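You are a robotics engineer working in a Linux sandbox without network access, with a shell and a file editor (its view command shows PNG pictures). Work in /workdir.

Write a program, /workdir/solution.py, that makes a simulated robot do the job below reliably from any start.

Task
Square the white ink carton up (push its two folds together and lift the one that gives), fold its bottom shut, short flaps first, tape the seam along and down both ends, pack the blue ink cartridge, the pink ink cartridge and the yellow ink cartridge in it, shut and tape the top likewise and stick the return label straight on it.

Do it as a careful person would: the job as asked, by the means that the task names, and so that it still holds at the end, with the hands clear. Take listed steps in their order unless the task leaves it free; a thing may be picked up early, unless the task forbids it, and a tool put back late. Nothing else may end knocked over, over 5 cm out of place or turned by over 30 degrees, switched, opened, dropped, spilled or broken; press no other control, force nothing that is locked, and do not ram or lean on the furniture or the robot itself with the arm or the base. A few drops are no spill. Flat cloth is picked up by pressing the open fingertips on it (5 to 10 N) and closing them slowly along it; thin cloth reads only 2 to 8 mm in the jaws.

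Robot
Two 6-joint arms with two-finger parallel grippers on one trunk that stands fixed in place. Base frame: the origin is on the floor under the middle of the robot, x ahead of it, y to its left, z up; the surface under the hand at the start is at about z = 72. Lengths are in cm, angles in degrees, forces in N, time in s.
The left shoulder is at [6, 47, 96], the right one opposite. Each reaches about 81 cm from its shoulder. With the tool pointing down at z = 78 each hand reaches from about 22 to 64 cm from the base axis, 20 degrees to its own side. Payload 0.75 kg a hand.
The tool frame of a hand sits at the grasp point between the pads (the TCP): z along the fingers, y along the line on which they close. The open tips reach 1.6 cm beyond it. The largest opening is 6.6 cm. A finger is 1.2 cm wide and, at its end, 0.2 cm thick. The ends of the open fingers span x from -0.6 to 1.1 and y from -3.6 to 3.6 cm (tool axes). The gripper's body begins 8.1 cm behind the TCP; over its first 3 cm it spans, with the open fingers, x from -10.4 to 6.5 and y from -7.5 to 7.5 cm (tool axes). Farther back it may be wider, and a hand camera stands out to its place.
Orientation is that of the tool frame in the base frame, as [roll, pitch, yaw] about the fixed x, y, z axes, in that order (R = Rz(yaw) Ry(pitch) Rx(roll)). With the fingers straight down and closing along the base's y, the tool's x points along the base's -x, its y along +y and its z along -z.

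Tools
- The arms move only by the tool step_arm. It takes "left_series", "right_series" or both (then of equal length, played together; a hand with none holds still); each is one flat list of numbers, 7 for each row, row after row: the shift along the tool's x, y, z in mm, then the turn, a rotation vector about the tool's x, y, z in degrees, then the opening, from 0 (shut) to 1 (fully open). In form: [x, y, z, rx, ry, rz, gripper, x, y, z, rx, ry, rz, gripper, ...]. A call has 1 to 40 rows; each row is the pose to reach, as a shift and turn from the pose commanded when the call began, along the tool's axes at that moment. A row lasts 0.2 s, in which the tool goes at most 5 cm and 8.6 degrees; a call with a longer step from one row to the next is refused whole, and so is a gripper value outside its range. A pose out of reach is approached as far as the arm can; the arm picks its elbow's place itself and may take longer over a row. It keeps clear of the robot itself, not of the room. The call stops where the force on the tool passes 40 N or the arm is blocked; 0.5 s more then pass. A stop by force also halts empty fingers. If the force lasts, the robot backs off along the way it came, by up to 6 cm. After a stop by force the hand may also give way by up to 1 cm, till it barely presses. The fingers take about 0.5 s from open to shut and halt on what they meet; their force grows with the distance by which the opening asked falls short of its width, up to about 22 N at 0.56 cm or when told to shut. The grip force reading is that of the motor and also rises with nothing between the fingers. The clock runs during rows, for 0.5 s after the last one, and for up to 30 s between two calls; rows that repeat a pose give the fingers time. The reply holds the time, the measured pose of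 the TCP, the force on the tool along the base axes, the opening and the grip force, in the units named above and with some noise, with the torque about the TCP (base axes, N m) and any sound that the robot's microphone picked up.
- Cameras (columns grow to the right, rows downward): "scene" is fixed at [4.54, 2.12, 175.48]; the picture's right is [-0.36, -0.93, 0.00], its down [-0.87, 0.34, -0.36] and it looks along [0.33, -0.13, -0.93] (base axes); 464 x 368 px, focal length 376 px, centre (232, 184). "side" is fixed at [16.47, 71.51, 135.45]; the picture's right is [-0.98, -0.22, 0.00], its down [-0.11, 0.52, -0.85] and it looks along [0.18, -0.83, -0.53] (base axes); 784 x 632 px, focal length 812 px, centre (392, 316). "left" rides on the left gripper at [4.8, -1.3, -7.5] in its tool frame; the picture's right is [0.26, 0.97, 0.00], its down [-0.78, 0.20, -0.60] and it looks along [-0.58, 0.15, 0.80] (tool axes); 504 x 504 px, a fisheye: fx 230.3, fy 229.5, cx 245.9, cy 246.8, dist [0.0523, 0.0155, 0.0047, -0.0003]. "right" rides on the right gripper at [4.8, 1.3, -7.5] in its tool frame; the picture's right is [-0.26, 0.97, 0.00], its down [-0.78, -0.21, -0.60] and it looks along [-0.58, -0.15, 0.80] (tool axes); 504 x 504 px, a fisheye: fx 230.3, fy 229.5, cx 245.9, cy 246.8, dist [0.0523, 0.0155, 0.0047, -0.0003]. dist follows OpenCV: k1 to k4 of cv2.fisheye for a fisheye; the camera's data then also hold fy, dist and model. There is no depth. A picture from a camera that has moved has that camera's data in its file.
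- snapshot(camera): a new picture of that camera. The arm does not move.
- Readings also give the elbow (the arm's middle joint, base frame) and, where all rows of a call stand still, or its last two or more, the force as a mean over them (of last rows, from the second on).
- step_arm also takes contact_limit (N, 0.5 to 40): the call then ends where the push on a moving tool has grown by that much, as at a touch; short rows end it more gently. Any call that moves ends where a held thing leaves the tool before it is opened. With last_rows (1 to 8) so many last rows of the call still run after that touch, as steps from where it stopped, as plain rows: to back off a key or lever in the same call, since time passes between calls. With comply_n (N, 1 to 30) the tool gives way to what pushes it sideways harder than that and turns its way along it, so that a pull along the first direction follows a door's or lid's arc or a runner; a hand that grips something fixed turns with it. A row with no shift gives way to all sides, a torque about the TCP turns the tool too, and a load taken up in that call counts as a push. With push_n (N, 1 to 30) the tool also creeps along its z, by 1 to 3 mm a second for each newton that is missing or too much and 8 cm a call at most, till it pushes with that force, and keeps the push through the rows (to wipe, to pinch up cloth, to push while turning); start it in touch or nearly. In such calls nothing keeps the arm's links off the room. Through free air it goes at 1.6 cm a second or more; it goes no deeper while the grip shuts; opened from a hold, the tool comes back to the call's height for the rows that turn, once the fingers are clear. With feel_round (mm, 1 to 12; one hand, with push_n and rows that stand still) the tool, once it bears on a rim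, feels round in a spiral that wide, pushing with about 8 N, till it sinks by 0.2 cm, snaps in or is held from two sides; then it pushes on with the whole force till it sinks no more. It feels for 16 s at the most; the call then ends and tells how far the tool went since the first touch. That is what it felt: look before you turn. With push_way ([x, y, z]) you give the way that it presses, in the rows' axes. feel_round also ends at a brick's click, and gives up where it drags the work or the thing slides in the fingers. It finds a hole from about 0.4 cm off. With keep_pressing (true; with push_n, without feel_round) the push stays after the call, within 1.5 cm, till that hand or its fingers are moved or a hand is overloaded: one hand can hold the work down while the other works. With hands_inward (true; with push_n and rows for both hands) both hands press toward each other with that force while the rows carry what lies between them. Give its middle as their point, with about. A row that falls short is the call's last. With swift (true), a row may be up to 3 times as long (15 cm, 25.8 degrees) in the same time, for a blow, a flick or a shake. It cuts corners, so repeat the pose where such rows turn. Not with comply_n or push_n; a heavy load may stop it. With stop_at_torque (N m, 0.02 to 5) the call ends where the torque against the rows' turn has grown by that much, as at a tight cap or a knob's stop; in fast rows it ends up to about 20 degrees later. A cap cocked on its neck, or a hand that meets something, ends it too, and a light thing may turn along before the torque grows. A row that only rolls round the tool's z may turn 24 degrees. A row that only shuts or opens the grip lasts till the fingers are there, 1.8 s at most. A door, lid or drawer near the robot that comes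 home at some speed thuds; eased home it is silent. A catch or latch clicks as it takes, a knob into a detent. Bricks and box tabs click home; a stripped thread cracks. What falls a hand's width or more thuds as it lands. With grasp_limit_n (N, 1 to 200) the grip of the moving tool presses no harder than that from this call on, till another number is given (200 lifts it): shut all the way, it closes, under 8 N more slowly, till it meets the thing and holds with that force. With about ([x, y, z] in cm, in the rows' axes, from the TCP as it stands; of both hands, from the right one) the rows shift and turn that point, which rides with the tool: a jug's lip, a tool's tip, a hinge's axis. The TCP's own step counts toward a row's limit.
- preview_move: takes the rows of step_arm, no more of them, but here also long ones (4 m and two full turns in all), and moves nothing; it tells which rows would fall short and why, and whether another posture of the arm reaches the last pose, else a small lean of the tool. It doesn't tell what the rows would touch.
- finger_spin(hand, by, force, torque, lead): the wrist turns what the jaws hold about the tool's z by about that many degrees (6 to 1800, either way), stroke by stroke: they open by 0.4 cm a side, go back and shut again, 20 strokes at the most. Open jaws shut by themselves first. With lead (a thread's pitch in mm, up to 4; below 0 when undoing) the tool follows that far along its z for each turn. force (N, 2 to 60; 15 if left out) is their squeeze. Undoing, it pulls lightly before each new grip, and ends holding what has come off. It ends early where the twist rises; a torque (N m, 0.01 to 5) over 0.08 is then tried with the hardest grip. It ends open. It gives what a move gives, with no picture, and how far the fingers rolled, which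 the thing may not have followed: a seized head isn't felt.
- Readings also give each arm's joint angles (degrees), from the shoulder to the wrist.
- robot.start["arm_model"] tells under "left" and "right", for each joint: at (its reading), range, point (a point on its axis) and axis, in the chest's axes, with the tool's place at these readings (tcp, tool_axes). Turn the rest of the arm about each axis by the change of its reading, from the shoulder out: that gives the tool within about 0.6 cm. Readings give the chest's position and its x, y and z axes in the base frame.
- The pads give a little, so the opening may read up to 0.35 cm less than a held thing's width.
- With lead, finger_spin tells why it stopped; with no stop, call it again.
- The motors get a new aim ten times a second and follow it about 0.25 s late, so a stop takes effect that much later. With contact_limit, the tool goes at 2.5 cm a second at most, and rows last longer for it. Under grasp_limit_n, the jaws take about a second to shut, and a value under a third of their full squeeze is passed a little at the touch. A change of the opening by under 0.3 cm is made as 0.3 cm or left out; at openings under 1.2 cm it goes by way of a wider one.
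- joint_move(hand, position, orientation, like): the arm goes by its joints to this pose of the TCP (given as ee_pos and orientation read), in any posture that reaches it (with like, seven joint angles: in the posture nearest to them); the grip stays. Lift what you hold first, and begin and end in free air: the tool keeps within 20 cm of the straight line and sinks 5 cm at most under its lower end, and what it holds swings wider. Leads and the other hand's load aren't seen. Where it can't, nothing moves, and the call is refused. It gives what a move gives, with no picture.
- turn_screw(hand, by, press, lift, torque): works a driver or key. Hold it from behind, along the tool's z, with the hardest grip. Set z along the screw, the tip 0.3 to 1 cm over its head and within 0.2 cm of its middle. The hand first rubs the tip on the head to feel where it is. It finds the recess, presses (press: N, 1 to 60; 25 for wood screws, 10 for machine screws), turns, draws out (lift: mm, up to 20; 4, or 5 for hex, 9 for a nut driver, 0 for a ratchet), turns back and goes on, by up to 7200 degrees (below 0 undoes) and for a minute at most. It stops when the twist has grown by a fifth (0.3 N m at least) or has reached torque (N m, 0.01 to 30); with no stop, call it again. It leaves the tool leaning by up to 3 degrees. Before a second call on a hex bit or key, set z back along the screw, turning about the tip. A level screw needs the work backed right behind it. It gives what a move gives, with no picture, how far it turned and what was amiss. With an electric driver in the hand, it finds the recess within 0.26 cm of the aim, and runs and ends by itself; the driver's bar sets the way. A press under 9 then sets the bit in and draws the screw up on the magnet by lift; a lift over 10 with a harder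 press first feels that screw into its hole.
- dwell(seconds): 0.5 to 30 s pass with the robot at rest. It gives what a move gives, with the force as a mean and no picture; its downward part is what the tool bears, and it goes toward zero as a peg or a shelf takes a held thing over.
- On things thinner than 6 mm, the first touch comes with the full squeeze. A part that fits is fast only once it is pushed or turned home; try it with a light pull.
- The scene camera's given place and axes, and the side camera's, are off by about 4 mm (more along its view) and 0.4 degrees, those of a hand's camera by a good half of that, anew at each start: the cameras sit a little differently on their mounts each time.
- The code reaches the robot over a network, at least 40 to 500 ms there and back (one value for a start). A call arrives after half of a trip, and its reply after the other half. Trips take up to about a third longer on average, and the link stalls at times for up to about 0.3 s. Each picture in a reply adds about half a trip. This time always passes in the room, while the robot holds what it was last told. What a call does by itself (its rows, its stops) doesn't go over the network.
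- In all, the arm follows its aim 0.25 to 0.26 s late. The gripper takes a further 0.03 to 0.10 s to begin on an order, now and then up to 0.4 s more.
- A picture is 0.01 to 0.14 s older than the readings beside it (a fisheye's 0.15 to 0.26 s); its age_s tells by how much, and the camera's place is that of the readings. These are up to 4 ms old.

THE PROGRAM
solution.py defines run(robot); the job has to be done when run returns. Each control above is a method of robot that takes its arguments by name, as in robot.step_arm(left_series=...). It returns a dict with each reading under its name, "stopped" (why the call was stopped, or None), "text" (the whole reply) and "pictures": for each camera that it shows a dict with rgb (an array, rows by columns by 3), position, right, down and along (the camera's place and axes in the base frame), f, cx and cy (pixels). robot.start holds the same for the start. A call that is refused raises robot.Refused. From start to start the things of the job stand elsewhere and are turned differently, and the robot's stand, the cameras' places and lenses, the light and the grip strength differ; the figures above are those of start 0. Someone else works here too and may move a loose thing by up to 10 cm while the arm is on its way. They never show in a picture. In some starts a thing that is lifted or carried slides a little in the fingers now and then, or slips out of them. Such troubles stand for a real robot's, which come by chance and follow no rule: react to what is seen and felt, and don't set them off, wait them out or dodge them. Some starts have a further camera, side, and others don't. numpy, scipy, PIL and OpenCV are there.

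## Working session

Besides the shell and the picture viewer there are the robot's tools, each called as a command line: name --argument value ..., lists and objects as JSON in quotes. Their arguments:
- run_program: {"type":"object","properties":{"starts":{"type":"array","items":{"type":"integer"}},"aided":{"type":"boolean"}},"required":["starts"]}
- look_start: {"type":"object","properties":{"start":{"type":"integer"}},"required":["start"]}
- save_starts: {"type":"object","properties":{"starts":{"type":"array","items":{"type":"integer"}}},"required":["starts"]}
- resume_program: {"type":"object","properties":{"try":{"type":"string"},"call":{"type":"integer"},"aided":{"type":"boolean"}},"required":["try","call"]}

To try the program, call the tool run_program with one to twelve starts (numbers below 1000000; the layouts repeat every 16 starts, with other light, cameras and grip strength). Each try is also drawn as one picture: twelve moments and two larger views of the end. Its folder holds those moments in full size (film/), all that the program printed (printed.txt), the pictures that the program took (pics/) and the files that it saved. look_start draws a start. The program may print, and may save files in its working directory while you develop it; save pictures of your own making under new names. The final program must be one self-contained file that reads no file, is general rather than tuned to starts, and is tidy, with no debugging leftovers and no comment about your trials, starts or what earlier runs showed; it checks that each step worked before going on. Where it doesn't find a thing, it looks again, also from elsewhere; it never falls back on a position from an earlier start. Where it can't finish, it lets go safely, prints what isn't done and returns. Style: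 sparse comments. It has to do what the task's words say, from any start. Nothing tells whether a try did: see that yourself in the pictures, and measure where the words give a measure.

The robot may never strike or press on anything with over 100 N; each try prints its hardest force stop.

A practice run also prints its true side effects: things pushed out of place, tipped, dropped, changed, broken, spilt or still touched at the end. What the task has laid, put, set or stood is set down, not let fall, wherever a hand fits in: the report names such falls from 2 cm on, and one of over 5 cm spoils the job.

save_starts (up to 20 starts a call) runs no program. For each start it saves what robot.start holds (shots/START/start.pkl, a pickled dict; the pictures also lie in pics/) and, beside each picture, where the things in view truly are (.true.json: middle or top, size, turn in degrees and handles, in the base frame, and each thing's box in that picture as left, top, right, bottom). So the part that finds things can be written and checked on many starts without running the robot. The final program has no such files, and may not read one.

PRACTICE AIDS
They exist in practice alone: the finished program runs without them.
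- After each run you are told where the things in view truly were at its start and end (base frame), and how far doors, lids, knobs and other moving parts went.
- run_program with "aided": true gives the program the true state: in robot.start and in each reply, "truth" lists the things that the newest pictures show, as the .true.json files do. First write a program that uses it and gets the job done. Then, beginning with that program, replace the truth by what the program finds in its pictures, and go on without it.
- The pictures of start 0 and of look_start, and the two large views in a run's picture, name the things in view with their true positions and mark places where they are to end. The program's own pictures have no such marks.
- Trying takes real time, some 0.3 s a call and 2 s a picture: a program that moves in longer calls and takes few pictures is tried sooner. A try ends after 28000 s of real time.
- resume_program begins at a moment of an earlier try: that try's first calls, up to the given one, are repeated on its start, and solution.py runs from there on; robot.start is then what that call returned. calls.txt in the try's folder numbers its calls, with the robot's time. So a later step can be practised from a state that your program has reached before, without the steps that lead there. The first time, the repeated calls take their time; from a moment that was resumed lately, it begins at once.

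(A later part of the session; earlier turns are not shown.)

```bash
cd /workdir; cat dev/things.py
```

```text
HALF, CARD, FLAP, LENGTH = np.array([11.15, 7.68]), 0.35, 7.5, 12.55
RIM = {'down': 17.4, 'up': 9.95}
WORKING, FOLDING, PACKING, CLEAR = np.array([[39.5, -10.5, 139], [40, -6.5, 128], [41, -3.3, 128], [49.5, 6, 0]])
SPOT = np.array([42., -9])
OTHER = {'left': 'right', 'right': 'left', 'short': 'long', 'long': 'short'}
FACING = {'left': np.eye(4), 'right': pose(R=rot(Z, 180))}
ORIENTATIONS = [(azimuth, tilt, roll) for azimuth in range(0, 360, 15) for tilt in (0, 13, 22, 31, 40, 50, 60)
                for roll in range(0, 360, 30) if tilt or not roll]
KINDS, WIDTH = ('short', 'long'), {'short': HALF[1], 'long': HALF[0]}
CARTRIDGE, LABEL = np.array([1.5, 4.5, 2.6]), np.array([5.7, 3.8])
COLOURS = ('blue', 'pink', 'yellow')
CARTRIDGES = [colour + ' cartridge' for colour in COLOURS]


class Thing:
    """Something that stands or lies on the table, placed by x, y, yaw and perhaps further numbers."""
    height, spread, yaws, roam, marks, view = TABLE, [3, 3, 8], range(0, 360, 15), 45, 0, None

    def __init__(self, x, y, yaw):
        self.numbers, self.frame = np.array([x, y, yaw]), placed(x, y, self.height, yaw)

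    def at(self, numbers):
        return type(self)(*numbers)

    def box(self):
        return self.frame @ self.body[0], self.body[1]

    def solids(self):
        return [corners(self.box())]

    def cover(self):
        return [self.box()]

    def seen(self, view):
        return view.pale

    def guesses(self):
        return [self.numbers]

    def found(self, rig, view, wide=False):
        """The thing as a view shows it, near this place or anywhere; None if it doesn't."""
        known = view.free(rig, [box for name in set(self.hiders) & set(rig.things) - {self.name, rig.held} for box in rig.things[name].cover()])
        starts = [[*x[:2], yaw, *x[3:]] for x in self.guesses() for yaw in (self.yaws if wide else x[2] + np.array([0, -10, 10]))]
        seen = closed(self.seen(view) * known, view.pixels(self.marks / 2))
        area, quality, x = view.locate(seen, known, lambda x: self.at(x).solids(), starts, self.spread, self.roam if wide else 12)
        thing = self.at(x)
        thing.view, thing.area = view, area
        thing.quality = rig.fitted = quality  #D
        return thing if quality > 0.5 else None


class Leaflet(Thing):
    name, yaws, roam, hiders = 'leaflet', range(-30, 31, 15), 22, ()
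    body = span([0, -21.1, 0], [0.3, 21.1, 29.7], pose(R=rot(Y, 30)))


class Label(Thing):
    """The label on its feeder, x from its free end into the feeder."""
    name, height, yaws, marks, hiders = 'label', 79.5, range(-60, 61, 15), 2, ('leaflet', 'carton')
    body = span([-5.7, -6, -7.5], [8.6, 6, 0])

    def at(self, numbers):
        return Label(*numbers[:2], wrap(numbers[2], 180))

    def solids(self):
        return [corners(span([*-LABEL, 0], [*LABEL, 0], self.frame))]

    def seen(self, view):
        return view.pale * ramp(view.bright, 0.55, 0.85)


class Gun(Thing):
    """The lying tape gun; its frame is in the roller, x away from the handle."""
    name, height, hiders = 'gun', 74.9, ('leaflet', 'carton')
    body = span([-29.5, -1.2, -2.9], [1.2, 11.3, 2.9])

    def solids(self):
        return [apply(self.frame, part) for part in GUN_BLUE]

    def cover(self):
        return [span([-29.4, 2, -1.5], [-15, 8, 1.5], self.frame), span([-15.5, 1, -2.6], [-5.5, 11, 2.6], self.frame), span([-6, -1, -2.6], [1, 4, 2.6], self.frame)]

    def seen(self, view):
        return view.tints['blue']


class Cartridge(Thing):
    yaws, marks, hiders = range(0, 180, 20), 0.8, ('leaflet', 'label', 'carton', 'gun', *CARTRIDGES)

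    def __init__(self, colour, half, *numbers):
        self.colour, self.name, self.half, self.height, self.body = colour, colour + ' cartridge', half, TABLE + half[2], span(-half, half)
        super().__init__(*numbers)

    def at(self, numbers):
        return Cartridge(self.colour, self.half, *numbers)

    def found(self, rig, view, wide=False):
        """One that has slipped out of the hand may have toppled."""
        ways = [self, Cartridge(self.colour, self.half[::-1], *self.numbers)][:1 + (rig.count['slips', self.name] > 0)]
        fits = filter(None, (Thing.found(way, rig, view, wide) for way in ways))
        return max(fits, key=lambda fit: fit.area * (1.08 if fit.height == self.height else 1), default=None)

    def seen(self, view):
        own = view.tints[self.colour]
        rest = np.maximum(view.pale, ramp(-view.bright, -0.36, -0.26)) * (1 + own - sum(view.tints.values()))
        core = blur(own, 1) > 0.3
        both = np.maximum(own, rest * grown(core, view.pixels(6)))
        patches = cv2.connectedComponents(np.uint8(closed(both, 1) > 0.5))[1]
        return both * grown(np.isin(patches, patches[core]) & (patches > 0), 1)


class Flat(Thing):
    """The lying carton: its frame is under the middle of the wall that stays on the table, x along the folds."""
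    name, spread, yaws, roam, hiders = 'carton', [3, 3, 8, 12], range(-45, 46, 9), 25, ('leaflet', 'label', 'gun', *CARTRIDGES)

    def __init__(self, x, y, yaw, skew=2.):
        super().__init__(x, y, yaw)
        self.numbers, self.skew = np.array([x, y, yaw, skew]), abs(skew)

    def rise(self, skew=None):
        return np.array([0, -15 * cos(skew or self.skew), 0.35 + 15 * sin(skew or self.skew)])

    def box(self):
        return span([-LENGTH, self.rise()[1] - 11.2, 0], [LENGTH, 11.2, self.rise()[2] + CARD], self.frame)

    def solids(self):
        wall = corners(span([-LENGTH, -11.1, 0], [LENGTH, 11.1, CARD]))
        return [apply(self.frame, np.vstack([wall, wall + self.rise()]))]

    def guesses(self):
        return [[*self.numbers[:3], skew] for skew in (self.skew, 2, 35)]


class Carton(Thing):
    """The standing carton: its frame lies level with the short flaps' hinges, x toward the left hand's end."""
    name, yaws, hiders = 'carton', range(10, 190, 6), Flat.hiders

    def __init__(self, way, x, y, yaw, skew=90., *angles):
        self.way, self.middle, self.yaw, self.skew = way, np.array([x, y]), wrap(yaw - 100, 180) + 100, skew
        self.frame = placed(x, y, TABLE + RIM[way], self.yaw)
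        self.bent = dict(zip(itertools.product(HANDS, KINDS), angles or [0] * 4))

    @property
    def numbers(self):
        return np.array([*self.middle, self.yaw, self.skew, *self.bent.values()])

    @property
    def spread(self):
        return [3, 3, 8, 10 if self.way == 'down' else 3, *[0.05 if angle > 89 or abs(angle) < 1 else 12 for angle in self.bent.values()]]

    @property
    def marks(self):
        return 10 * (min(self.bent.values()) > 89)

    def at(self, numbers):
        return Carton(self.way, *numbers, *self.numbers[len(numbers):])

    def bend(self, **angles):
        self.bent.update({(hand, kind): angle for hand in HANDS for kind, angle in angles.items()})

    def hinge(self, hand, kind):
        """A flap's frame: x out of the carton, y along the hinge."""
        if kind == 'short':
            return self.frame @ FACING[hand] @ placed(HALF[0], 0, 0, self.skew - 90)
        side = -1 if self.yaw > 90 else 1
        return self.frame @ FACING[hand] @ placed(side * HALF[1] * cos(self.skew), side * HALF[1] * sin(self.skew), 0.4, side * 90)

    def flaps(self, *kinds):
        return [span([-CARD / 2, -WIDTH[kind], 0], [CARD / 2, WIDTH[kind], FLAP], self.hinge(hand, kind) @ pose(R=rot(Y, -angle)))
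                for (hand, kind), angle in self.bent.items() if kind in kinds]

    def walls(self):
        return [span([-CARD / 2, -WIDTH[kind], -RIM[self.way]], [CARD / 2, WIDTH[kind], 0], self.hinge(hand, kind)) for hand, kind in self.bent]

    def cover(self):
        return self.walls() + self.flaps(*KINDS)

    def solids(self):
        parts = [corners(box) for box in self.cover()]
        return parts + [np.vstack(parts[:4])] * (self.way == 'up')

    def box(self, flaps=True):
        out = 0.3 + flaps * FLAP * sin(-min(0, *self.bent.values()))
        above = flaps * (1 + FLAP * cos(min(90, *map(abs, self.bent.values()))))
        half = HALF * [1, sin(self.skew)] + [HALF[1] * abs(cos(self.skew)) + out, out]
        return span([*-half, -RIM[self.way]], [*half, above], self.frame)

    def beyond(self, hand, kind):
        """The other hand's half of the room."""
        return span([-40, -40, -20], [-WIDTH[OTHER[kind]] - 0.7, 40, 40], self.hinge(hand, kind))

    def guesses(self):
        return [self.numbers + np.eye(8)[3] * self.spread[3] * more for more in (0, -1, 1, -2, 2)]


LOOKOUTS = [np.array([waist, -8, 92, 0, 88, roll]) for waist, roll in ((20, 0), (45, 90), (0, -90))]


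def views(rig):
    """Views of the table: with the arms out of the way, then from the hands."""
    rig.swing(**PARKED)
    yield View(rig.picture('scene'))
    for angles in LOOKOUTS:
        rig.swing(**{hand: angles * MIRROR[hand] for hand in HANDS})
        yield from (View(rig.picture(hand)) for hand in HANDS)


def find(rig, *guesses):
    """Looks for a thing, which may be as any of the guesses has it, and notes where the others are now."""
    name = guesses[0].name
    rig.things[name] = guesses[0]
    for view in views(rig):
        for wide in (False, True):
            if fits := [thing for guess in guesses if (thing := guess.found(rig, view, wide))]:
                rig.things[name] = thing = max(fits, key=lambda thing: thing.area)
                for other in rig.things.values() if view.camera.name == 'scene' else ():
                    rig.things[other.name] = other is not thing and other.found(rig, view) or other
                report(rig, 'find', thing, guesses[0], wide)  #D
                return thing
            print('  !! not found', name, view.camera.name, wide, rig.fitted)  #D
    raise Failed(f'the {name} is not to be seen')


def apart(a, b):
    return np.linalg.norm(a.numbers[:2] - b.numbers[:2]) > 1.3 or abs(wrap(a.numbers[2] - b.numbers[2], 180)) > 8 or a.height != b.height


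def confirm(rig, thing, camera='scene'):
    """Makes sure that a thing was not moved while the hands were on their way."""
    doubted = rig.doubted.pop(thing.name, None)
    if not doubted or apart(doubted, thing):
        seen = thing.found(rig, View(rig.picture(camera)))
        report(rig, 'confirm', seen, thing, camera)  #D
        if not seen or apart(seen, thing):
            rig.doubted[thing.name], rig.things[thing.name] = thing, seen or thing
            raise Again(f'the {thing.name} has moved')


def approach(rig, thing, opening, camera='scene', **paths):
    rig.swing(**paths, grip={hand: opening for hand in paths})
    rig.learn(*paths)
    confirm(rig, thing, camera)


def first_guesses():
    return Leaflet(75, -8, 0), Flat(45, 0, 0), Label(50, 30, 0), Gun(60, -40, 0), *[Cartridge(colour, CARTRIDGE, 45, -25, 0) for colour in COLOURS]


def survey(rig):
    if not (calibrate(rig) or calibrate(rig)):
        raise Failed('the arms and cameras do not agree')
    view = next(views(rig))
    rig.table = see_table(view)
    for guess in first_guesses():
        rig.things[guess.name] = guess.found(rig, view, wide=True) or find(rig, guess)
        report(rig, 'survey', rig.things[guess.name], guess, '')  #D
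    rig.home = rig.things['gun']
    return True
```

```bash
cd /workdir; cat dev/rig.py
```

```text
NOTHING = np.zeros((0, 3))
SOFTNESS = np.array([0.33, 0.29, 0.16, 0.8, 0.5, 3])
FOLDED = 147


class Failed(Exception):
    pass


    """A step is to be begun anew."""


def toward(azimuth, tilt, roll=0):
    """Fingers leaning from straight down toward an azimuth; at roll 0 the housing is on top."""
    return rot(Z, azimuth) @ rot(Y, -tilt) @ np.diag([-1., 1, -1]) @ rot(Z, roll)


def tip_pose(p, R, point=TIP):
    return pose(np.asarray(p, float) - R @ point, R)


def strain(hand, paths, near):
    """How badly an arm follows each of some paths of poses, and the joint angles to begin with."""
    Q, spare = postures(hand, paths)
    cost = (overrun(Q, 8) + 0.1 * overrun(Q, 30)).sum(-1).max(-1) / 3 + np.maximum(0, 25 - np.abs(Q[..., 4])).max(-1) / 15
    cost += (3 * np.maximum(0, 1.5 - spare) + 0.1 * np.maximum(0, 5 - spare)).max(-1)
    cost += np.maximum(0, Q[..., 2] - FOLDED).max(-1) / 2
    cost += 20 * (np.abs(np.diff(Q, axis=-2)) > 150).any((-1, -2)) + np.abs(Q[..., 0, :] - near).sum(-1) / 1000
    side = cost.argmin(0)
    return cost.min(0), np.where(side[..., None], Q[1, ..., 0, :], Q[0, ..., 0, :])


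def best_joints(hand, path, near):
    """Joint angles for the first of some poses, in the posture that serves them all."""
    path = path if isinstance(path, list) else [path]
    cost, q = strain(hand, np.array([blend(A, B, s) for A, B in zip(path, path[1:]) for s in (0, 0.25, 0.5, 0.75)] + path[-1:]), near)
    if cost > 28:
        raise Again(f'the {hand} hand does not reach there')
    return q


def choose(rig, options, make, boxes, opening=0, spared=4, dislike=None, margin=1.5, cargo=None):
    """The option whose paths of poses suit the arms best and leave the hands most room, and what it costs."""
    options = list(options)
    made = [make(*option) for option in options]
    paths = {hand: np.array([path[hand] for path in made]) for hand in made[0]}
    cost = sum(strain(hand, P, rig.arms[hand].aim)[0] for hand, P in paths.items())
    cost = cost + [dislike(*option) if dislike else 0 for option in options]
    skin = hull(opening, spared) if cargo is None else np.vstack([hull(opening, spared), cargo])
    best, least = 0, math.inf
    for batch in np.array_split(np.argsort(cost), math.ceil(len(cost) / 30)):
        if cost[batch[0]] >= least:
            break
        total = cost[batch]
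        for P in paths.values():
            points = skin @ P[batch, :, :3, :3].swapaxes(-1, -2) + P[batch, :, None, :3, 3]
            room = np.array([clearance(points, box).min(-1) for box in boxes])
            total = total + np.maximum(0, margin - room).max(0) + 3 * np.maximum(0, 0.4 - room).sum(0)
        if total.min() < least:
            best, least = batch[total.argmin()], total.min()
    explain(rig, make, options[best], least, made[best], boxes, skin)  #D
    return options[best], least


def flatten(rows):
    return [round(float(v), 4) for move, opening in rows for v in (*move[:3, 3] * 10, *rotvec(move[:3, :3]), opening)]


def overrun(q, margin=0):
    return np.maximum(0, np.maximum(LIMITS[:, 0] + margin - q, q - LIMITS[:, 1] + margin))


class Arm:
    def __init__(self, hand):
        self.hand = hand
        self.offset, self.bias = np.zeros(6), np.zeros(6)
        self.mount = np.eye(4)
        self.grip = 1.
        self.point, self.push = TIP, np.zeros(3)
        self.load_at, self.load = TIP, 0.
        self.cargo = NOTHING

    def read(self, reply):
        get = lambda key: reply[f'{self.hand}_{key}']
        self.reading = pose(get('ee_pos'), Rotation.from_euler('xyz', get('orientation'), degrees=True).as_matrix())
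        self.angles = np.delete(get('joint angles'), 2) * MIRROR[self.hand]
        self.opening, self.force = get('opening'), np.array(get('force'))

    def restart(self, push=0 * Z):
        """Guesses the commanded pose, after the robot has changed it by itself."""
        self.sent, self.aim, self.push, self.adrift = self.command(self.q, 0, push), self.q, push, True

    @property
    def q(self):
        return self.angles + self.offset

    @property
    def at(self):
        return chain(self.hand, self.q)[0] @ inverse(chain(self.hand, self.angles)[0]) @ self.reading

    @property
    def goal(self):
        return chain(self.hand, self.aim)[0]

    @property
    def tip(self):
        return apply(self.at, TIP)

    @property
    def lag(self):
        return apply(self.goal, TIP) - self.tip

    def boxes(self):
        tool, points, _ = chain(self.hand, self.q)
        links = [span([-4, -4, -3], [4, 4, 33], pose(a, aim(b - a, Y))) for a, b in zip(points[1:3], points[2:4])]
        return hand_boxes(tool) + links

    def command(self, q, sense, push):
        """The pose to ask for, so that the joints get to q against friction, droop, load and push."""
        T, points, axes = chain(self.hand, q)
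        moments = np.cross(apply(T, self.point) - points, push) + np.cross(apply(T, self.load_at) - points, self.load * Z)
        give = SOFTNESS * (moments * axes).sum(1) / 100
        lever = np.linalg.norm((apply(T, [0, 0, -8]) - SHOULDER[self.hand])[:2]) / 30
        friction = np.array([0.15, 0.15 + 0.55 * lever, 0.39, 0.18, 0.25, 0.18])
        droop = np.array([-0.1, 0.85 - 0.8 * lever, -0.1, 0, 0, 0])
        return chain(self.hand, q - self.offset + self.bias + droop + give + sense * friction)[0]


class Rig:
    def __init__(self, robot):
        self.robot = robot
        self.arms = {hand: Arm(hand) for hand in HANDS}
        self.left, self.right = self.arms.values()
        self.scene_fix = np.eye(4)
        self.things, self.doubted, self.held, self.way_back, self.home = {}, {}, None, None, None
        self.sounds, self.count = [], collections.Counter()
        self.read(robot.start)
        for arm in self.arms.values():
            arm.sent, arm.aim, arm.adrift = arm.reading, arm.q, False

    def read(self, reply):
        self.reply = reply
        self.sounds += re.findall(r'heard:(.*)', reply['text'])
        for arm in self.arms.values():
            arm.read(reply)
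        return reply

    def plan(self, goals, speed, turn):
        """Joint rows through lists of goals: poses are reached in a line, joint angles by the joints."""
        rows = [{hand: self.arms[hand].aim for hand in goals}]
        for k in range(max(map(len, goals.values()))):
            first = rows[-1]
            ends = {hand: path[min(k, len(path) - 1)] for hand, path in goals.items()}
            starts = {hand: chain(hand, q)[0] for hand, q in first.items()}
            done, stride = 0., 1.
            while done < 1 - 1e-9:
                stride = min(stride * 1.5, 1 - done)
                for _ in range(12):
                    row, load = {}, 0
                    for hand, end in ends.items():
                        last, s = rows[-1][hand], done + stride
                        if end.ndim == 1:
                            row[hand] = first[hand] + s * (end - first[hand])
                        else:
                            row[hand] = solve_joints(hand, blend(starts[hand], end, s), last)
                        shift, angle = gap(chain(hand, last)[0], chain(hand, row[hand])[0])
                        load = max(load, shift / speed, angle / turn, np.abs(row[hand] - last).max() / 13)
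                    if load <= 1:
                        break
                    stride *= max(0.3, 0.97 / load)
                done += stride
                rows.append(row)
        return rows

    def go(self, speed=2.5, turn=6., hold=2, grip=None, ease=False, push=None, options=None, **goals):
        """Moves one hand or both; tells whether all of the way was gone. With ease the jaws move in step with it."""
        rows = self.plan({hand: g if isinstance(g, list) else [g] for hand, g in goals.items()}, speed, turn)
        return self.follow(rows, hold, grip, ease, push, options)

    def follow(self, rows, hold=2, grip=None, ease=False, push=None, options=None):
        arms, moving = [self.arms[hand] for hand in rows[0]], len(rows) - 1
        changes = [(push or {}).get(arm.hand, arm.push) - arm.push for arm in arms]
        ramp = max(1, math.ceil(np.linalg.norm(changes, axis=1).max() / 4))
        rows += [rows[-1]] * (max(0, ramp - moving) + max(1, 2 * hold))
        senses, steps = np.zeros((len(arms), 6)), []
        for k, (last, row) in enumerate(zip(rows, rows[1:]), 1):
            senses = np.clip(senses + [(row[hand] - last[hand]) / 0.12 for hand in row], -1, 1) * (k < len(rows) - 1)
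            steps.append([])
            for arm, sense, change in zip(arms, senses, changes):
                force = arm.push + change * min(1, k / ramp)
                opening = np.interp(k if ease else moving, [0, moving], [arm.grip, (grip or {}).get(arm.hand, arm.grip)])
                steps[-1].append((arm.command(row[arm.hand], sense, force), row[arm.hand], force, opening))
        return self.play(arms, steps, options or {})

    def play(self, arms, steps, options):
        """Sends steps of pose, joints, push and opening; goes on after stops that only tell of jaws losing touch."""
        for _ in range(12):
            rows, last = [], [arm.sent for arm in arms]
            for step in steps:
                parts = 1 + int(np.max([np.divide(gap(T, end[0]), [4.8, 8.4]) for T, end in zip(last, step)]))
                rows += [[(blend(T, end[0], (i + 1) / parts), *end[1:]) for T, end in zip(last, step)] for i in range(parts)]
                last = [end[0] for end in step]
            series = {arm.hand + '_series': flatten((inverse(arm.sent) @ T, opening) for T, _, _, opening in column)
                      for arm, column in zip(arms, zip(*rows[:40]))}
            reply = self.read(self.robot.step_arm(**series, **options))
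            short = re.search(r'out of reach.*?row (\d+)', reply['text'])
            slipped = re.search(r'stopped in row (\d+).*held thing left', reply['text'])
            done = int((slipped or short)[1]) if slipped or short else min(40, len(rows))
            for arm, reached in zip(arms, rows[done - 1]):
                arm.sent, arm.aim, arm.push, arm.grip = reached
                if np.abs(arm.q - arm.aim).max() > 25:
                    arm.aim = solve_joints(arm.hand, arm.goal, arm.q)
            for arm in self.arms.values() if reply['stopped'] else ():
                arm.restart()
            if short or reply['stopped'] and not slipped:
                return False
            steps = rows[max(0, done - 2):] if slipped or reply['stopped'] else rows[done:]
            if not steps:
                return True
        return False

    def press(self, arm, goal, way, force, wait):
        """Waits some rows, then moves a hand by what it lacks to a pose, while the robot keeps up a push one way."""
        move = inverse(arm.at) @ goal
        count = 1 + int(gap(arm.at, goal)[0] / 0.6)
        rows = flatten((blend(np.eye(4), move, np.clip(k / count, 0, 1)), arm.grip) for k in range(1 - wait, count + 2))
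        self.read(self.robot.step_arm(**{arm.hand + '_series': rows}, push_n=force, push_way=(way @ arm.at[:3, :3]).tolist()))
        arm.restart((force + 2) * way)

    def swing(self, grip=None, speed=3.5, **goals):
        """Goes by the joints, round what is in the way, to joint angles, a pose or the first of some poses."""
        ends = {hand: g if np.shape(g) == (6,) else best_joints(hand, g, self.arms[hand].aim) for hand, g in goals.items()}
        for part in (1, 0.5, 0.3):
            self.travel(ends, grip, part * speed)
            for arm in map(self.arms.get, ends):
                if arm.adrift:
                    self.cross(arm, arm.aim)
            if max(np.abs(self.arms[hand].q - end).max() for hand, end in ends.items()) < 12:
                return
        raise Again('an arm did not get where it should')

    def travel(self, ends, grip, speed):
        paths = {}
        for hand, end in ends.items():
            other = self.arms[HANDS[hand == 'left']]
            boxes = self.room()
            for q in (other.aim, ends.get(other.hand, other.aim)):
                boxes += hand_boxes(chain(other.hand, q)[0])
            paths[hand] = route(self.arms[hand], end, boxes)
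        count = max(map(len, paths.values()))
        rows = self.plan({hand: path if len(path) == count else np.linspace(self.arms[hand].aim, path[0], count + 1)[1:] for hand, path in paths.items()}, speed, 7.5)
        straight = lambda row: [hand for hand in row if abs(row[hand][4]) < 12]
        runs = [list(run) for _, run in itertools.groupby(rows, key=lambda row: bool(straight(row)))]
        for run, after in zip(runs, [*runs[1:], rows[-1:]]):
            if straight(run[0]):
                for hand in {hand for row in run for hand in straight(row)}:
                    self.cross(self.arms[hand], after[0][hand])
            elif not self.follow([{hand: self.arms[hand].aim for hand in paths}, *run], grip=grip):
                return

    def cross(self, arm, q):
        """Leads an arm by its joints: that works near a straight wrist too, and leaves no doubt about the commanded pose."""
        T = arm.command(q, 0, arm.push)
        try:
            self.read(self.robot.joint_move(hand=arm.hand, position=T[:3, 3].tolist(), like=np.insert((q - arm.offset) * MIRROR[arm.hand], 2, 0).tolist(),
                                            orientation=Rotation.from_matrix(T[:3, :3]).as_euler('xyz', degrees=True).tolist()))
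            arm.sent, arm.aim, arm.adrift = T, q, False
        except self.robot.Refused:
            print('  !! refused')  #D
            self.go(**{arm.hand: q})

    def boxes(self, *but):
        return [thing.box() for name, thing in self.things.items() if name not in (*but, self.held)]

    def room(self, *but):
        return FURNITURE + self.boxes(*but)

    def wait(self, seconds):
        self.read(self.robot.dwell(seconds=seconds))

    def heard(self, sound):
        """How often a sound was heard since last asked."""
        count = sum(len(re.findall(r'\b' + sound, line)) for line in self.sounds)
        self.sounds = [line.replace(sound, '') for line in self.sounds]
        return count

    def jaws(self, wait=3, options=None, **openings):
        return self.go(hold=wait, grip=openings, options=options, **{hand: self.arms[hand].aim for hand in openings})

    def learn(self, *hands):
        """In free air: takes what the joints still lack as their bias."""
        for hand in hands:
            arm = self.arms[hand]
            if np.abs(arm.aim - arm.q).max() < 4:
                arm.bias, arm.aim = arm.bias + arm.aim - arm.q, arm.q

    def picture(self, camera):
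        return self.placed(camera, self.robot.snapshot(camera=camera)['pictures'][camera])

    def placed(self, name, picture):
        camera = Camera(picture)
        camera.name = name
        if name in HANDS:
            arm = self.arms[name]
            camera.angles = arm.angles
            camera.in_hand = inverse(chain(name, arm.angles)[0]) @ camera.T
            camera.T = chain(name, arm.q)[0] @ arm.mount @ camera.in_hand
        else:
            camera.T = camera.T @ self.scene_fix
        return camera


def hull(opening, spared=0):
    """Points on the surface of a hand, in its tool frame, save for so many cm of the fingertips."""
    points = [[0.35 + edge * (0.55 + 0.32 * back), side * (3.3 * opening + 0.2 + 0.38 * back), 1.6 - back]
              for back in np.arange(spared, 7.5, 1.2) for edge in (-1, 0, 1) for side in (-1, 1)]
    return np.vstack([points, *[box_points(box, 2.2) for box in HAND_PARTS]])


def clearance(points, box):
    frame, half = box
    outside = np.abs(apply(inverse(frame), points)) - half
    return (np.linalg.norm(np.maximum(outside, 0), axis=-1) + np.minimum(outside.max(-1), 0)).min(-1)


def span(low, high, frame=np.eye(4)):
    low, high = np.asarray(low, float), np.asarray(high, float)
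    return frame @ pose((low + high) / 2), (high - low) / 2


def box_points(box, step=4):
    frame, half = box
    grid = np.meshgrid(*[np.linspace(-h, h, 1 + math.ceil(2 * h / step)) for h in half])
    points = np.stack(grid, -1).reshape(-1, 3)
    return apply(frame, points[(np.abs(points) > half - 1e-6).any(1)])


FURNITURE = [span([-35, -70, 76.5], [15, 70, 83.5]), span([0, -150, 0], [150, 150, TABLE]), span([-35, -36, 83.5], [15, 36, 97])]
HAND_PARTS = [span([-2.7, -7.6, -10.2], [2, 7.6, -7.4]), span([-11, -2.2, -13.5], [-4, 2.2, -9]), span([4.3, -2.2, -10], [6.5, 2.2, -7]),
              span([-2, -2, -22], [2, 2, -12])]
HAND_BOXES = [span([-2, -4, -7], [2.5, 4, 1.6]), span([-11, -7.5, -14], [6.5, 7.5, -7]), span([-3, -3, -25], [3, 3, -14])]


def hand_boxes(T):
    return [(T @ frame, half) for frame, half in HAND_BOXES]


def bodies(hand, Q, points):
    """Where points of a hand, and its forearm, are at many sets of joint angles."""
    Q = np.atleast_2d(Q)
    turned = lambda axes, *angles: Rotation.from_euler(axes, np.column_stack(angles), degrees=True).as_matrix()
    elbow = SHOULDER[hand] + turned('ZY', Q[:, 0], Q[:, 1] + CRANK)[..., 2] * UPPER
    fore = turned('ZY', Q[:, 0], Q[:, 1] + Q[:, 2] - 90)
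    tool = fore @ turned('XYX', *Q[:, 3:].T) @ TOOL_AT_ZERO
    tcp = elbow + fore[..., 0] * FORE + tool[..., 2] * HAND
    sleeve = np.array([[x, y, z] for x in (12, 18, 24, 30) for y in (-2.5, 2.5) for z in (-2.5, 2.5)])
    return np.concatenate([points @ tool.transpose(0, 2, 1) + tcp[:, None], sleeve @ fore.transpose(0, 2, 1) + elbow[:, None]], 1)


def route(arm, end, boxes, margin=2.5):
    """Joint angles by way of which an arm gets to others with the most room."""
    start, points = arm.aim, np.vstack([hull(arm.grip)[::2], arm.cargo])
    room = lambda P: np.array([clearance(P, box) for box in boxes])
    rims = bodies(arm.hand, [start, end], points)
    at_rims = room(rims)

    def lack(path):
        Q = np.vstack([np.linspace(a, b, 2 + int(np.abs(b - a).max() / 5)) for a, b in zip([start, *path], path)])
        P = bodies(arm.hand, Q, points)
        away = np.linalg.norm(P[:, None] - rims, axis=-1).max(-1)
        needed = np.minimum(margin, (at_rims[:, None] - 0.3 + 0.1 * away).min(-1))
        return (needed - room(P)).max()

    random = np.random.default_rng(0)
    best, least = [end], lack([end])
    for reach in (8, 16, 28, 45):
        vias = start + (end - start) * random.uniform([0, 0.5], [0.5, 1], (50, 2))[..., None]
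        vias += reach * (random.normal(size=(50, 2, 6)) * [0.5, 0.4, 0.5, 0.3, 0.6, 0.3] + [0, -0.8, 0, 0, 0, 0])
        paths = [[*np.clip(via, LIMITS[:, 0] + 8, LIMITS[:, 1] - [8, 8, 178 - FOLDED, 8, 8, 8]), end] for via in vias]
        for path in sorted(paths, key=lambda path: np.abs(np.diff([start, *path], axis=0)).max(1).sum()):
            if least <= 0:
                return best
            if (found := lack(path)) < least:
                best, least = path, found
    print('  !! no route', arm.hand, least)  #D
    return best
```

```bash
cd /workdir; cat dev/see.py dev/find.py; cat /tmp/t5.py; cat dev/env.py
```

```text
def ramp(values, low, high):
    return np.clip((values - low) / (high - low), 0, 1).astype(np.float32)


def corners(box):
    frame, half = box
    return apply(frame, half * list(itertools.product((-1, 1), repeat=3)))


def disc(x, y, radius, *heights):
    return np.array([[x + radius * cos(a), y + radius * sin(a), z] for a in range(0, 360, 12) for z in heights])


def outline(camera, solids):
    """Points on the joint outline of convex solids, and points just ahead of them, as weights on all their corners."""
    points, total = np.vstack(solids), sum(map(len, solids))
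    view = apply(inverse(camera.T), points)
    flat, pixels = (1000 * view[:, :2] / view[:, 2:]).astype(np.float32), camera.project(points)
    firsts = np.cumsum([0, *map(len, solids)])
    hulls = [first + cv2.convexHull(flat[first:last], returnPoints=False).ravel() for first, last in zip(firsts, firsts[1:])]
    here, ahead = [], []
    for rim in hulls:
        for i, j in zip(rim, np.roll(rim, -1)):
            count = round(np.linalg.norm(pixels[i] - pixels[j]) / 2.5)
            a, b = np.eye(1, total, i)[0], np.eye(1, total, j)[0]
            for t in (np.arange(count) + 0.5) / max(count, 1):
                p = (a + t * (b - a)) @ view
                if all(other is rim or cv2.pointPolygonTest(flat[other], tuple(1000 * p[:2] / p[2]), True) < -1 for other in hulls):
                    here.append(a + t * (b - a))
                    ahead.append(a + (t + 0.01) * (b - a))
    return np.array(here), np.array(ahead)


def fit_outline(camera, likeness, solids, x, usual, spread, searches):
    """Adjusts the numbers that place some solids till these cover what is bright; gives also the share of outline found."""
    for search in searches:
        here, ahead = outline(camera, solids(x))
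        seen = lambda weights, x: camera.project(weights @ np.vstack(solids(x)))
        pixels = seen(here, x)
        normals = (seen(ahead, x) - pixels) @ [[0, -1], [1, 0]]
        normals /= np.linalg.norm(normals, axis=1, keepdims=True)
        steps = np.arange(-search - 1.5, search + 1.6, 0.25)
        across = (pixels[:, None] + steps[:, None] * normals[:, None]).astype(np.float32)
        profiles = cv2.remap(likeness, across[..., 0], across[..., 1], cv2.INTER_LINEAR, borderValue=math.nan)
        drops = np.nan_to_num(sum(profiles[:, k:k - 12] - profiles[:, 12 - k:len(steps) - k] for k in range(5)) / 5)
        best = (drops * (1 - 0.25 * (steps[6:-6] / search)**2)).argmax(1)
        weights = ramp(drops.max(1), 0.15, 0.5)
        targets = pixels + steps[6 + best, None] * normals
        errors = lambda x: ((seen(here, x) - targets) * normals).sum(1)
        x = least_squares(lambda x: np.r_[weights * errors(x), *[(x - usual) / spread / 3] * 9], x, loss='cauchy', f_scale=search / 4, x_scale=spread, max_nfev=12).x
    return x, np.mean(weights * (np.abs(errors(x)) < 1.2))


def coolness(camera):
    """High for blue, zero for grey and low for wood and tape; unknown outside a fisheye's circle."""
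    r, g, b = cv2.split(blur(camera.rgb.astype(np.float32), 0.7))
    ratio = (b - r) / (b + r + 15)
    if camera.dist is not None:
        ratio[np.hypot(*(np.indices(r.shape) - camera.centre[::-1, None, None])) > camera.bent(1.09) * camera.focal[1]] = math.nan
    return ratio


def rounded(box, radius):
    frame, half = box
    return np.vstack([corners((frame, half - radius * (1 - unit(way)))) for way in itertools.product((0, 1), repeat=3) if any(way)])


ROLLER = 1.2
GUN_BLUE = [rounded(span([-29.4, 2.16, -1.4], [-16.35, 4.3, 1.5]), 0.4), disc(-10.54, 5.95, 3.67, 2.52)]


HANGING_GUN = np.array([42, 0, 0, 0, 18.8, 1.5])


def see_held_gun(rig, last):
    """The gun's frame, which lies in its roller, in the tool's, and the numbers that give it; the handle turns, slides and twists between the pads."""
    camera, tool = rig.picture('right'), rig.right.at
    hold = lambda x: pose([0.35, x[1], 0.5], rot(Y, -x[0]) @ rot(Z, x[2]) @ rot(X, x[3] + 180)) @ pose([x[4], -3.25, x[5]])
    solids, likeness, searches = lambda x: [apply(tool @ hold(x), part) for part in GUN_BLUE], coolness(camera), (40, 25, 12, 6, 3, 2)
    fit = lambda x, first: fit_outline(camera, likeness, solids, x, np.r_[x[0], HANGING_GUN[1:]], [10, 0.2, 4, 3, 0.5, 0.5], searches[first:])
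    best = lambda *fits: max(fits, key=lambda fit: fit[1])
    x, share = best(fit(last, 3), *[fit(np.r_[last[0] + more, HANGING_GUN[1:]], 0) for more in ((4, -8, -22) if last is HANGING_GUN else (0,))])
    x, share = best((x, share * 1.05), *[fit(np.r_[x[0] + more, x[1:4], HANGING_GUN[4:]], 2) for more in (-5, 5)])
    rig.fitted = np.r_[x, share]  #D
    return hold(x), x


def brush(pixels):
    return cv2.getStructuringElement(cv2.MORPH_ELLIPSE, (2 * pixels + 1,) * 2)


def grown(mask, pixels):
    return cv2.dilate(np.uint8(mask), brush(pixels)) > 0


def closed(image, pixels):
    return cv2.morphologyEx(np.float32(image), cv2.MORPH_CLOSE, brush(pixels))


def pixel_grid(camera):
    return np.dstack(np.indices(camera.rgb.shape[:2])[::-1])


def render(camera, solids, origin, size):
    """The joint silhouette of convex solids in a window of a picture."""
    fine = 4 if max(size) < 200 else 2
    mask = np.zeros(size[::-1] * fine, np.uint8)
    for solid in solids:
        pixels = (camera.project(solid) - origin + 0.5) * fine - 0.5
        cv2.fillConvexPoly(mask, cv2.convexHull(np.int32(pixels.clip(-9999, 9999) * 16)), 255, shift=4)
    return blur(cv2.resize(mask, size, interpolation=cv2.INTER_AREA).astype(np.float32) / 255, 0.6)


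def search(camera, seen, known, solids, x, reach):
    """Slides a guess (x, y and further numbers) to where its silhouette best covers what is seen."""
    middle = np.vstack(solids(x)).mean(0)
    pixel = camera.project(middle)
    half = int(np.abs(camera.project(np.vstack(solids(x))) - pixel).max()) + 7
    sigma = max(1.5, half / 20)
    shape = blur(render(camera, solids(x), pixel - half, np.full(2, 2 * half + 1)), sigma)
    slid = lambda image, kernel: cv2.filter2D(image, -1, kernel, borderType=cv2.BORDER_CONSTANT)
    near = render(camera, [disc(*middle[:2], reach, middle[2])], 0, np.array(seen.shape[::-1])) > 0.5
    _, score, _, best = cv2.minMaxLoc(2 * slid(blur(seen * known, sigma), shape) - slid(known, shape**2), np.uint8(near))
    return score, x + np.r_[(camera.on_plane(best, middle) - middle)[:2], 0 * x[2:]]


def settle(camera, seen, known, solids, start, spread):
    """Adjusts the numbers that place some solids till these cover what is seen; gives the area explained and its share."""
    x = start
    for sigma in (3, 1.5, 0.7):
        pixels = camera.project(np.vstack(solids(x)))
        low, high = np.int32(np.clip([pixels.min(0) - 3 * sigma - 6, pixels.max(0) + 3 * sigma + 6], 0, seen.shape[::-1]))
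        if min(high - low) < 8:
            return 0, 0, x
        window, stride = np.s_[low[1]:high[1], low[0]:high[0]], math.ceil(sigma)
        shape = lambda x: render(camera, solids(x), low, high - low)
        errors = lambda x: np.r_[stride * blur((shape(x) - seen[window]) * known[window], sigma)[::stride, ::stride].ravel(), (x - start) / spread]
        travel = [np.abs(camera.project(np.vstack(solids(x + step))) - pixels).max() for step in np.diag(spread)]
        steps, error = np.diag(spread * sigma / np.maximum(travel, sigma)), errors(x)
        for _ in range(8):
            slopes = np.column_stack([errors(x + step) - errors(x - step) for step in steps]) / 2
            move = np.linalg.lstsq(slopes, -error, rcond=None)[0]
            trials = [x + part * move @ steps for part in (0, 0.4, 1, 2)]
            last, (error, x) = error @ error, min(zip(map(errors, trials), trials), key=lambda pair: pair[0] @ pair[0])
            if error @ error > 0.998 * last:
                break
    covered = shape(x)
    explained = (known[window] * covered * (2 * seen[window] - covered)).sum()
    return explained, explained / ((known[window] * covered**2).sum() + 0.05 * covered.sum() + 1), x


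def from_above(camera):
    """A fisheye's picture as that of a plain camera which looks straight down."""
    plain = Camera({'position': camera.T[:3, 3], 'right': -Y, 'down': -X, 'along': -Z, 'f': 110, 'cx': 220, 'cy': 220, 'rgb': np.zeros((440, 440))})
    places = plain.on_plane(pixel_grid(plain), TABLE * Z)
    plain.name, plain.rgb = camera.name, camera.sample(places, blur(camera.rgb, 0.8))
    return plain, plain.rays(pixel_grid(plain)) @ camera.T[:3, 2] > cos(59)


WOOD = np.array([0.77, 0.58, 0.29])


class View:
    """A picture's pixels, sorted by colour; the table's wood tells what white is."""

    def __init__(self, camera):
        self.camera, self.valid = (camera, True) if camera.dist is None else from_above(camera)
        rgb, self.rays = self.camera.rgb, self.camera.rays(pixel_grid(self.camera))
        white = np.median(camera.rgb[is_wood(camera.rgb)], 0) / WOOD
        r, g, b = cv2.split(blur(np.float32(rgb / np.where(rgb > 250, rgb.clip(1), white)), 0.5))
        hue, warmth = np.degrees(np.arctan2(3**0.5 * (g - b), 2 * r - g - b)), (r - b) / (r + b + 0.06) / 0.43
        self.bright = np.maximum(r, g).clip(b)
        strong = ramp((self.bright - np.minimum(r, g).clip(None, b)) / (self.bright + 0.1), 0.2, 0.4)
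        near = lambda angle, width: strong * ramp(width - np.abs(wrap(hue - angle)), -3, 3)
        burnt = (rgb[..., 0] > 240) & (warmth < 1.1)
        self.tints = {'blue': np.maximum(near(205, 40), ramp(-warmth, 0.12, 0.35)), 'pink': near(335, 27),
                      'yellow': near(65 - 12 * (warmth - 1).clip(0), 21) * ~burnt}
        self.pale = 1 - ramp(warmth, 0.2, 0.8)

    def pixels(self, length):
        return round(length * self.camera.focal[0] / (self.camera.T[2, 3] - TABLE - 4))

    def past(self, boxes, margin=0.):
        """The pixels that look past some boxes."""
        clear = np.ones(self.pale.shape, bool)
        for frame, half in boxes:
            origin, rays = apply(inverse(frame), self.camera.T[:3, 3]), self.rays @ frame[:3, :3] + 1e-9
            a, b = (-half - margin - origin) / rays, (half + margin - origin) / rays
            clear &= np.minimum(a, b).max(-1).clip(0) >= np.maximum(a, b).min(-1)
        return clear

    def free(self, rig, boxes):
        """The pixels in which the table, or a thing on it, is hidden neither by some boxes nor by an arm."""
        arms = [box for arm in rig.arms.values() for box in arm.boxes()]
        hidden = grown(~self.past(arms, 1.5) & (self.pale > 0.4) & (self.bright < 0.6), 2)
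        return self.valid & ~self.past([rig.table]) & self.past(boxes, 0.5) & ~hidden

    def locate(self, seen, known, solids, starts, spread, reach):
        """The best fit from some starts; that from the first is kept if it does about as well."""
        evidence, starts = (self.camera, np.float32(seen), np.float32(known), solids), np.array(starts, float)
        ranked = sorted((search(*evidence, x, reach) for x in starts), key=lambda pair: -pair[0])
        fits = [settle(*evidence, x, np.array(spread, float)) for x in (starts[0], *[x for _, x in ranked[:3]])]
        return max(fits, key=lambda fit: fit[0] * (1.04 if fit is fits[0] else 1))


def see_table(view):
    bare = ~grown((view.pale > 0.05) | (view.bright < 0.5), 2)
    places = view.camera.on_plane(pixel_grid(view.camera)[bare], TABLE * Z)
    low, high = np.percentile(places[places[:, 0] > 15], [0.2, 99.8], 0)
    return span(low - 0.01 * Z, high)
exec(open('/workdir/dev/env.py').read())
import glob
for ck in ('082_start0/ck_184.pkl',):
    rig = perfect(offline(ck))
    rig.home = rig.things['gun']; rig.way_back = None
    rig.sounds = []
    rig.heard = lambda s: s == 'rip'
    def see_held_gun(rig, *d):
        return pose([0.35, 0, 0.5], rot(Y, -45) @ rot(X, 180)) @ pose([18.7, -3.25, 1.45]), 45
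    def T(name, f, *a):
        t = time.time(); r = rig.rows
        f(rig, *a); print('==', name, '%.1fs' % (time.time() - t), rig.rows - r, 'rows', rig.things['carton'].numbers.round())
    C = lambda: rig.things['carton']
    rig.things['carton'] = Flat(45, 4, 5)
    T('squeeze', squeeze, C()); rig.swing(**PARKED)
    T('stand', stand, C()); rig.swing(**PARKED)
    T('overbend', overbend, C()); rig.swing(**PARKED)
    T('carry', carry, C(), FOLDING); rig.swing(**PARKED)
    T('shut_short', shut_short, C()); rig.swing(**PARKED)
    T('shut', shut, C()); rig.swing(**PARKED)
    T('steer', steer, C()); rig.swing(**PARKED)
    T('tape', tape, C(), rig.things['gun']); rig.swing(**PARKED)
    T('flip', flip, C()); rig.swing(**PARKED)
    while astray(C(), FOLDING): T('steer', steer, C(), FOLDING); rig.swing(**PARKED)
    T('splay', splay, C(), 'long'); rig.swing(**PARKED)
    T('splay', splay, C(), 'short'); rig.swing(**PARKED)
    for k, n in enumerate(sorted(CARTRIDGES, key=lambda n: rig.things[n].numbers[0])):
        T('pack', pack, C(), rig.things[n], -8.5 + 4 * k); rig.swing(**PARKED)
    print(packed(rig))
    for n in CARTRIDGES: rig.things.pop(n)
    T('shut', shut, C()); rig.swing(**PARKED)
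    T('steer', steer, C()); rig.swing(**PARKED)
    T('tape', tape, C(), rig.things['gun']); rig.swing(**PARKED)
    T('stick', stick, C(), rig.things['label']); rig.swing(**PARKED)
import sys, glob, pickle, json, os, time
os.chdir('/workdir')
for _f in ('lib', 'rig', 'calib', 'see', 'find', 'things', 'explain'):
    if os.path.exists(f'dev/{_f}.py'): exec(open(f'dev/{_f}.py').read())
np.set_printoptions(precision=2, suppress=True, linewidth=200)
def loadpic(f):
    d = pickle.load(open(f, 'rb'))
    c = Camera(d['pic']); c.__dict__.update(d['cam'])
    return c, d
def thing(d, name):
    return next((t for t in d['truth'] or [] if t['name'] == name), None)
def true_hold(d):
    t = thing(d, 'blue tape gun')
    if not t: return None
    c, h = apply(inverse(d['at']['right']), [t['centre'], t['handles'][0]])
    v = np.sign(c[1] - h[1]) * Y
    d = c - h
    u = unit([d[0], 0, d[2]])
    R = np.column_stack([u, v, np.cross(u, v)])
    R = R @ rot(Z, math.degrees(math.atan2(d @ v, d @ u) - math.atan2(1.75, 9.35)))
    return pose(c - R @ [-14.15, 5.05, 0], R)
def ring(c, r, w, n=24):
    return np.array([[c[0] + r * cos(a), c[1] + r * sin(a), w] for a in np.linspace(0, 360, n, endpoint=False)])
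def dots(im, cam, P, col=(0, 0, 255), s=1):
    for p in cam.project(P): cv2.circle(im, (int((p[0] + .5) * s * 8 - 4), int((p[1] + .5) * s * 8 - 4)), 8, col, -1, cv2.LINE_AA, 3)
def edges(box, n=20):
    F, h = box
    P = []
    for a in range(3):
        for s in itertools.product((-1, 1), repeat=2):
            for t in np.linspace(-1, 1, n): P.append(np.insert(np.array(s, float), a, t) * h)
    return apply(F, P)
def sheet(ims, cols, out='/tmp/a.png'):
    ims = list(ims) + [ims[0] * 0] * (-len(ims) % cols)
    cv2.imwrite(out, np.vstack([np.hstack(ims[i:i + cols]) for i in range(0, len(ims), cols)]))
class Fake:
    def __init__(s, q):
        s.arms = {h: Arm(h) for h in HANDS}
        for h, a in s.arms.items(): a.angles = np.array(q[h]); a.aim = a.angles
        s.things = {}; s.held = None
def shot(n):
    st = pickle.load(open(f'shots/{n}/start.pkl', 'rb'))
    T = {}
    for f in glob.glob(f'shots/{n}/pics/000_*.true.json'):
        for t in json.load(open(f))['things']: T[t['name']] = t
    return Camera(st['pictures']['scene']), dict(truth=list(T.values()), q={h: np.delete(st[h + '_joint angles'], 2) * MIRROR[h] for h in HANDS})
def outlines(im, cam, solids, col=(0, 0, 255), s=1):
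    for p in solids: cv2.polylines(im, [cv2.convexHull(np.int32(((cam.project(p) + .5) * s - .5) * 8))], True, col, 1, cv2.LINE_AA, 3)
exec(open('dev/job.py').read()); exec(open('dev/truth.py').read())
def offline(path, q=None):
    d = pickle.load(open('/workdir/runs/' + path, 'rb'))
    rig = object.__new__(Rig)
    rig.arms = {h: Arm(h) for h in HANDS}; rig.left, rig.right = rig.arms.values()
    for h, a in rig.arms.items(): a.adrift = False; a.__dict__.update(d['arms'][h])
    rig.__dict__.update(d['more'])
    def unpack(p):
        if p:
            t = object.__new__(globals()[p[0]]); t.__dict__.update(p[1]); return t
    rig.things = {n: unpack(p) for n, p in d['things'].items()}
    rig.home, rig.doubted = unpack(d['home']), {}
    for t in rig.things.values():
        if isinstance(t, Cartridge) and not hasattr(t, 'half'): t.__init__(t.colour, CARTRIDGE, *t.numbers)
    return rig
class Stop(Exception): pass
def dry(rig, step, *a):
    """Runs a step's planning only."""
    def stop(*a, **k): raise Stop
    rig.swing = stop
    try: step(rig, *a)
    except Stop: pass
def perfect(rig, hold=None):
    """Lets the arms follow at once and the looks agree, for planning whole steps."""
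    def follow(rows, hold=2, grip=None, ease=False, push=None, options=None):
        for h, q in rows[-1].items():
            a = rig.arms[h]
            Q = np.array([r[h] for r in rows])
            if overrun(Q).any(): print('  !! limits', h, Q.min(0), Q.max(0))
            a.aim, a.angles = q, q - a.offset
            a.reading = chain(h, a.angles)[0]
            a.grip = (grip or {}).get(h, a.grip)
        rig.rows += len(rows) + 2 * hold
        return True
    def cross(arm, q):
        print('  cross', arm.hand); follow([{arm.hand: q}])
    def press(arm, goal, way, force, still):
        follow([{arm.hand: solve_joints(arm.hand, goal, arm.q)}])
    rig.press = press
    rig.follow, rig.cross, rig.wait, rig.save, rig.rows = follow, cross, lambda s: None, lambda t: None, 0
    g = globals()
    g['confirm'] = g['trace'] = g['check_hold'] = g['seam_report'] = lambda *a, **k: None
    follow([dict(PARKED)])
    return rig
```

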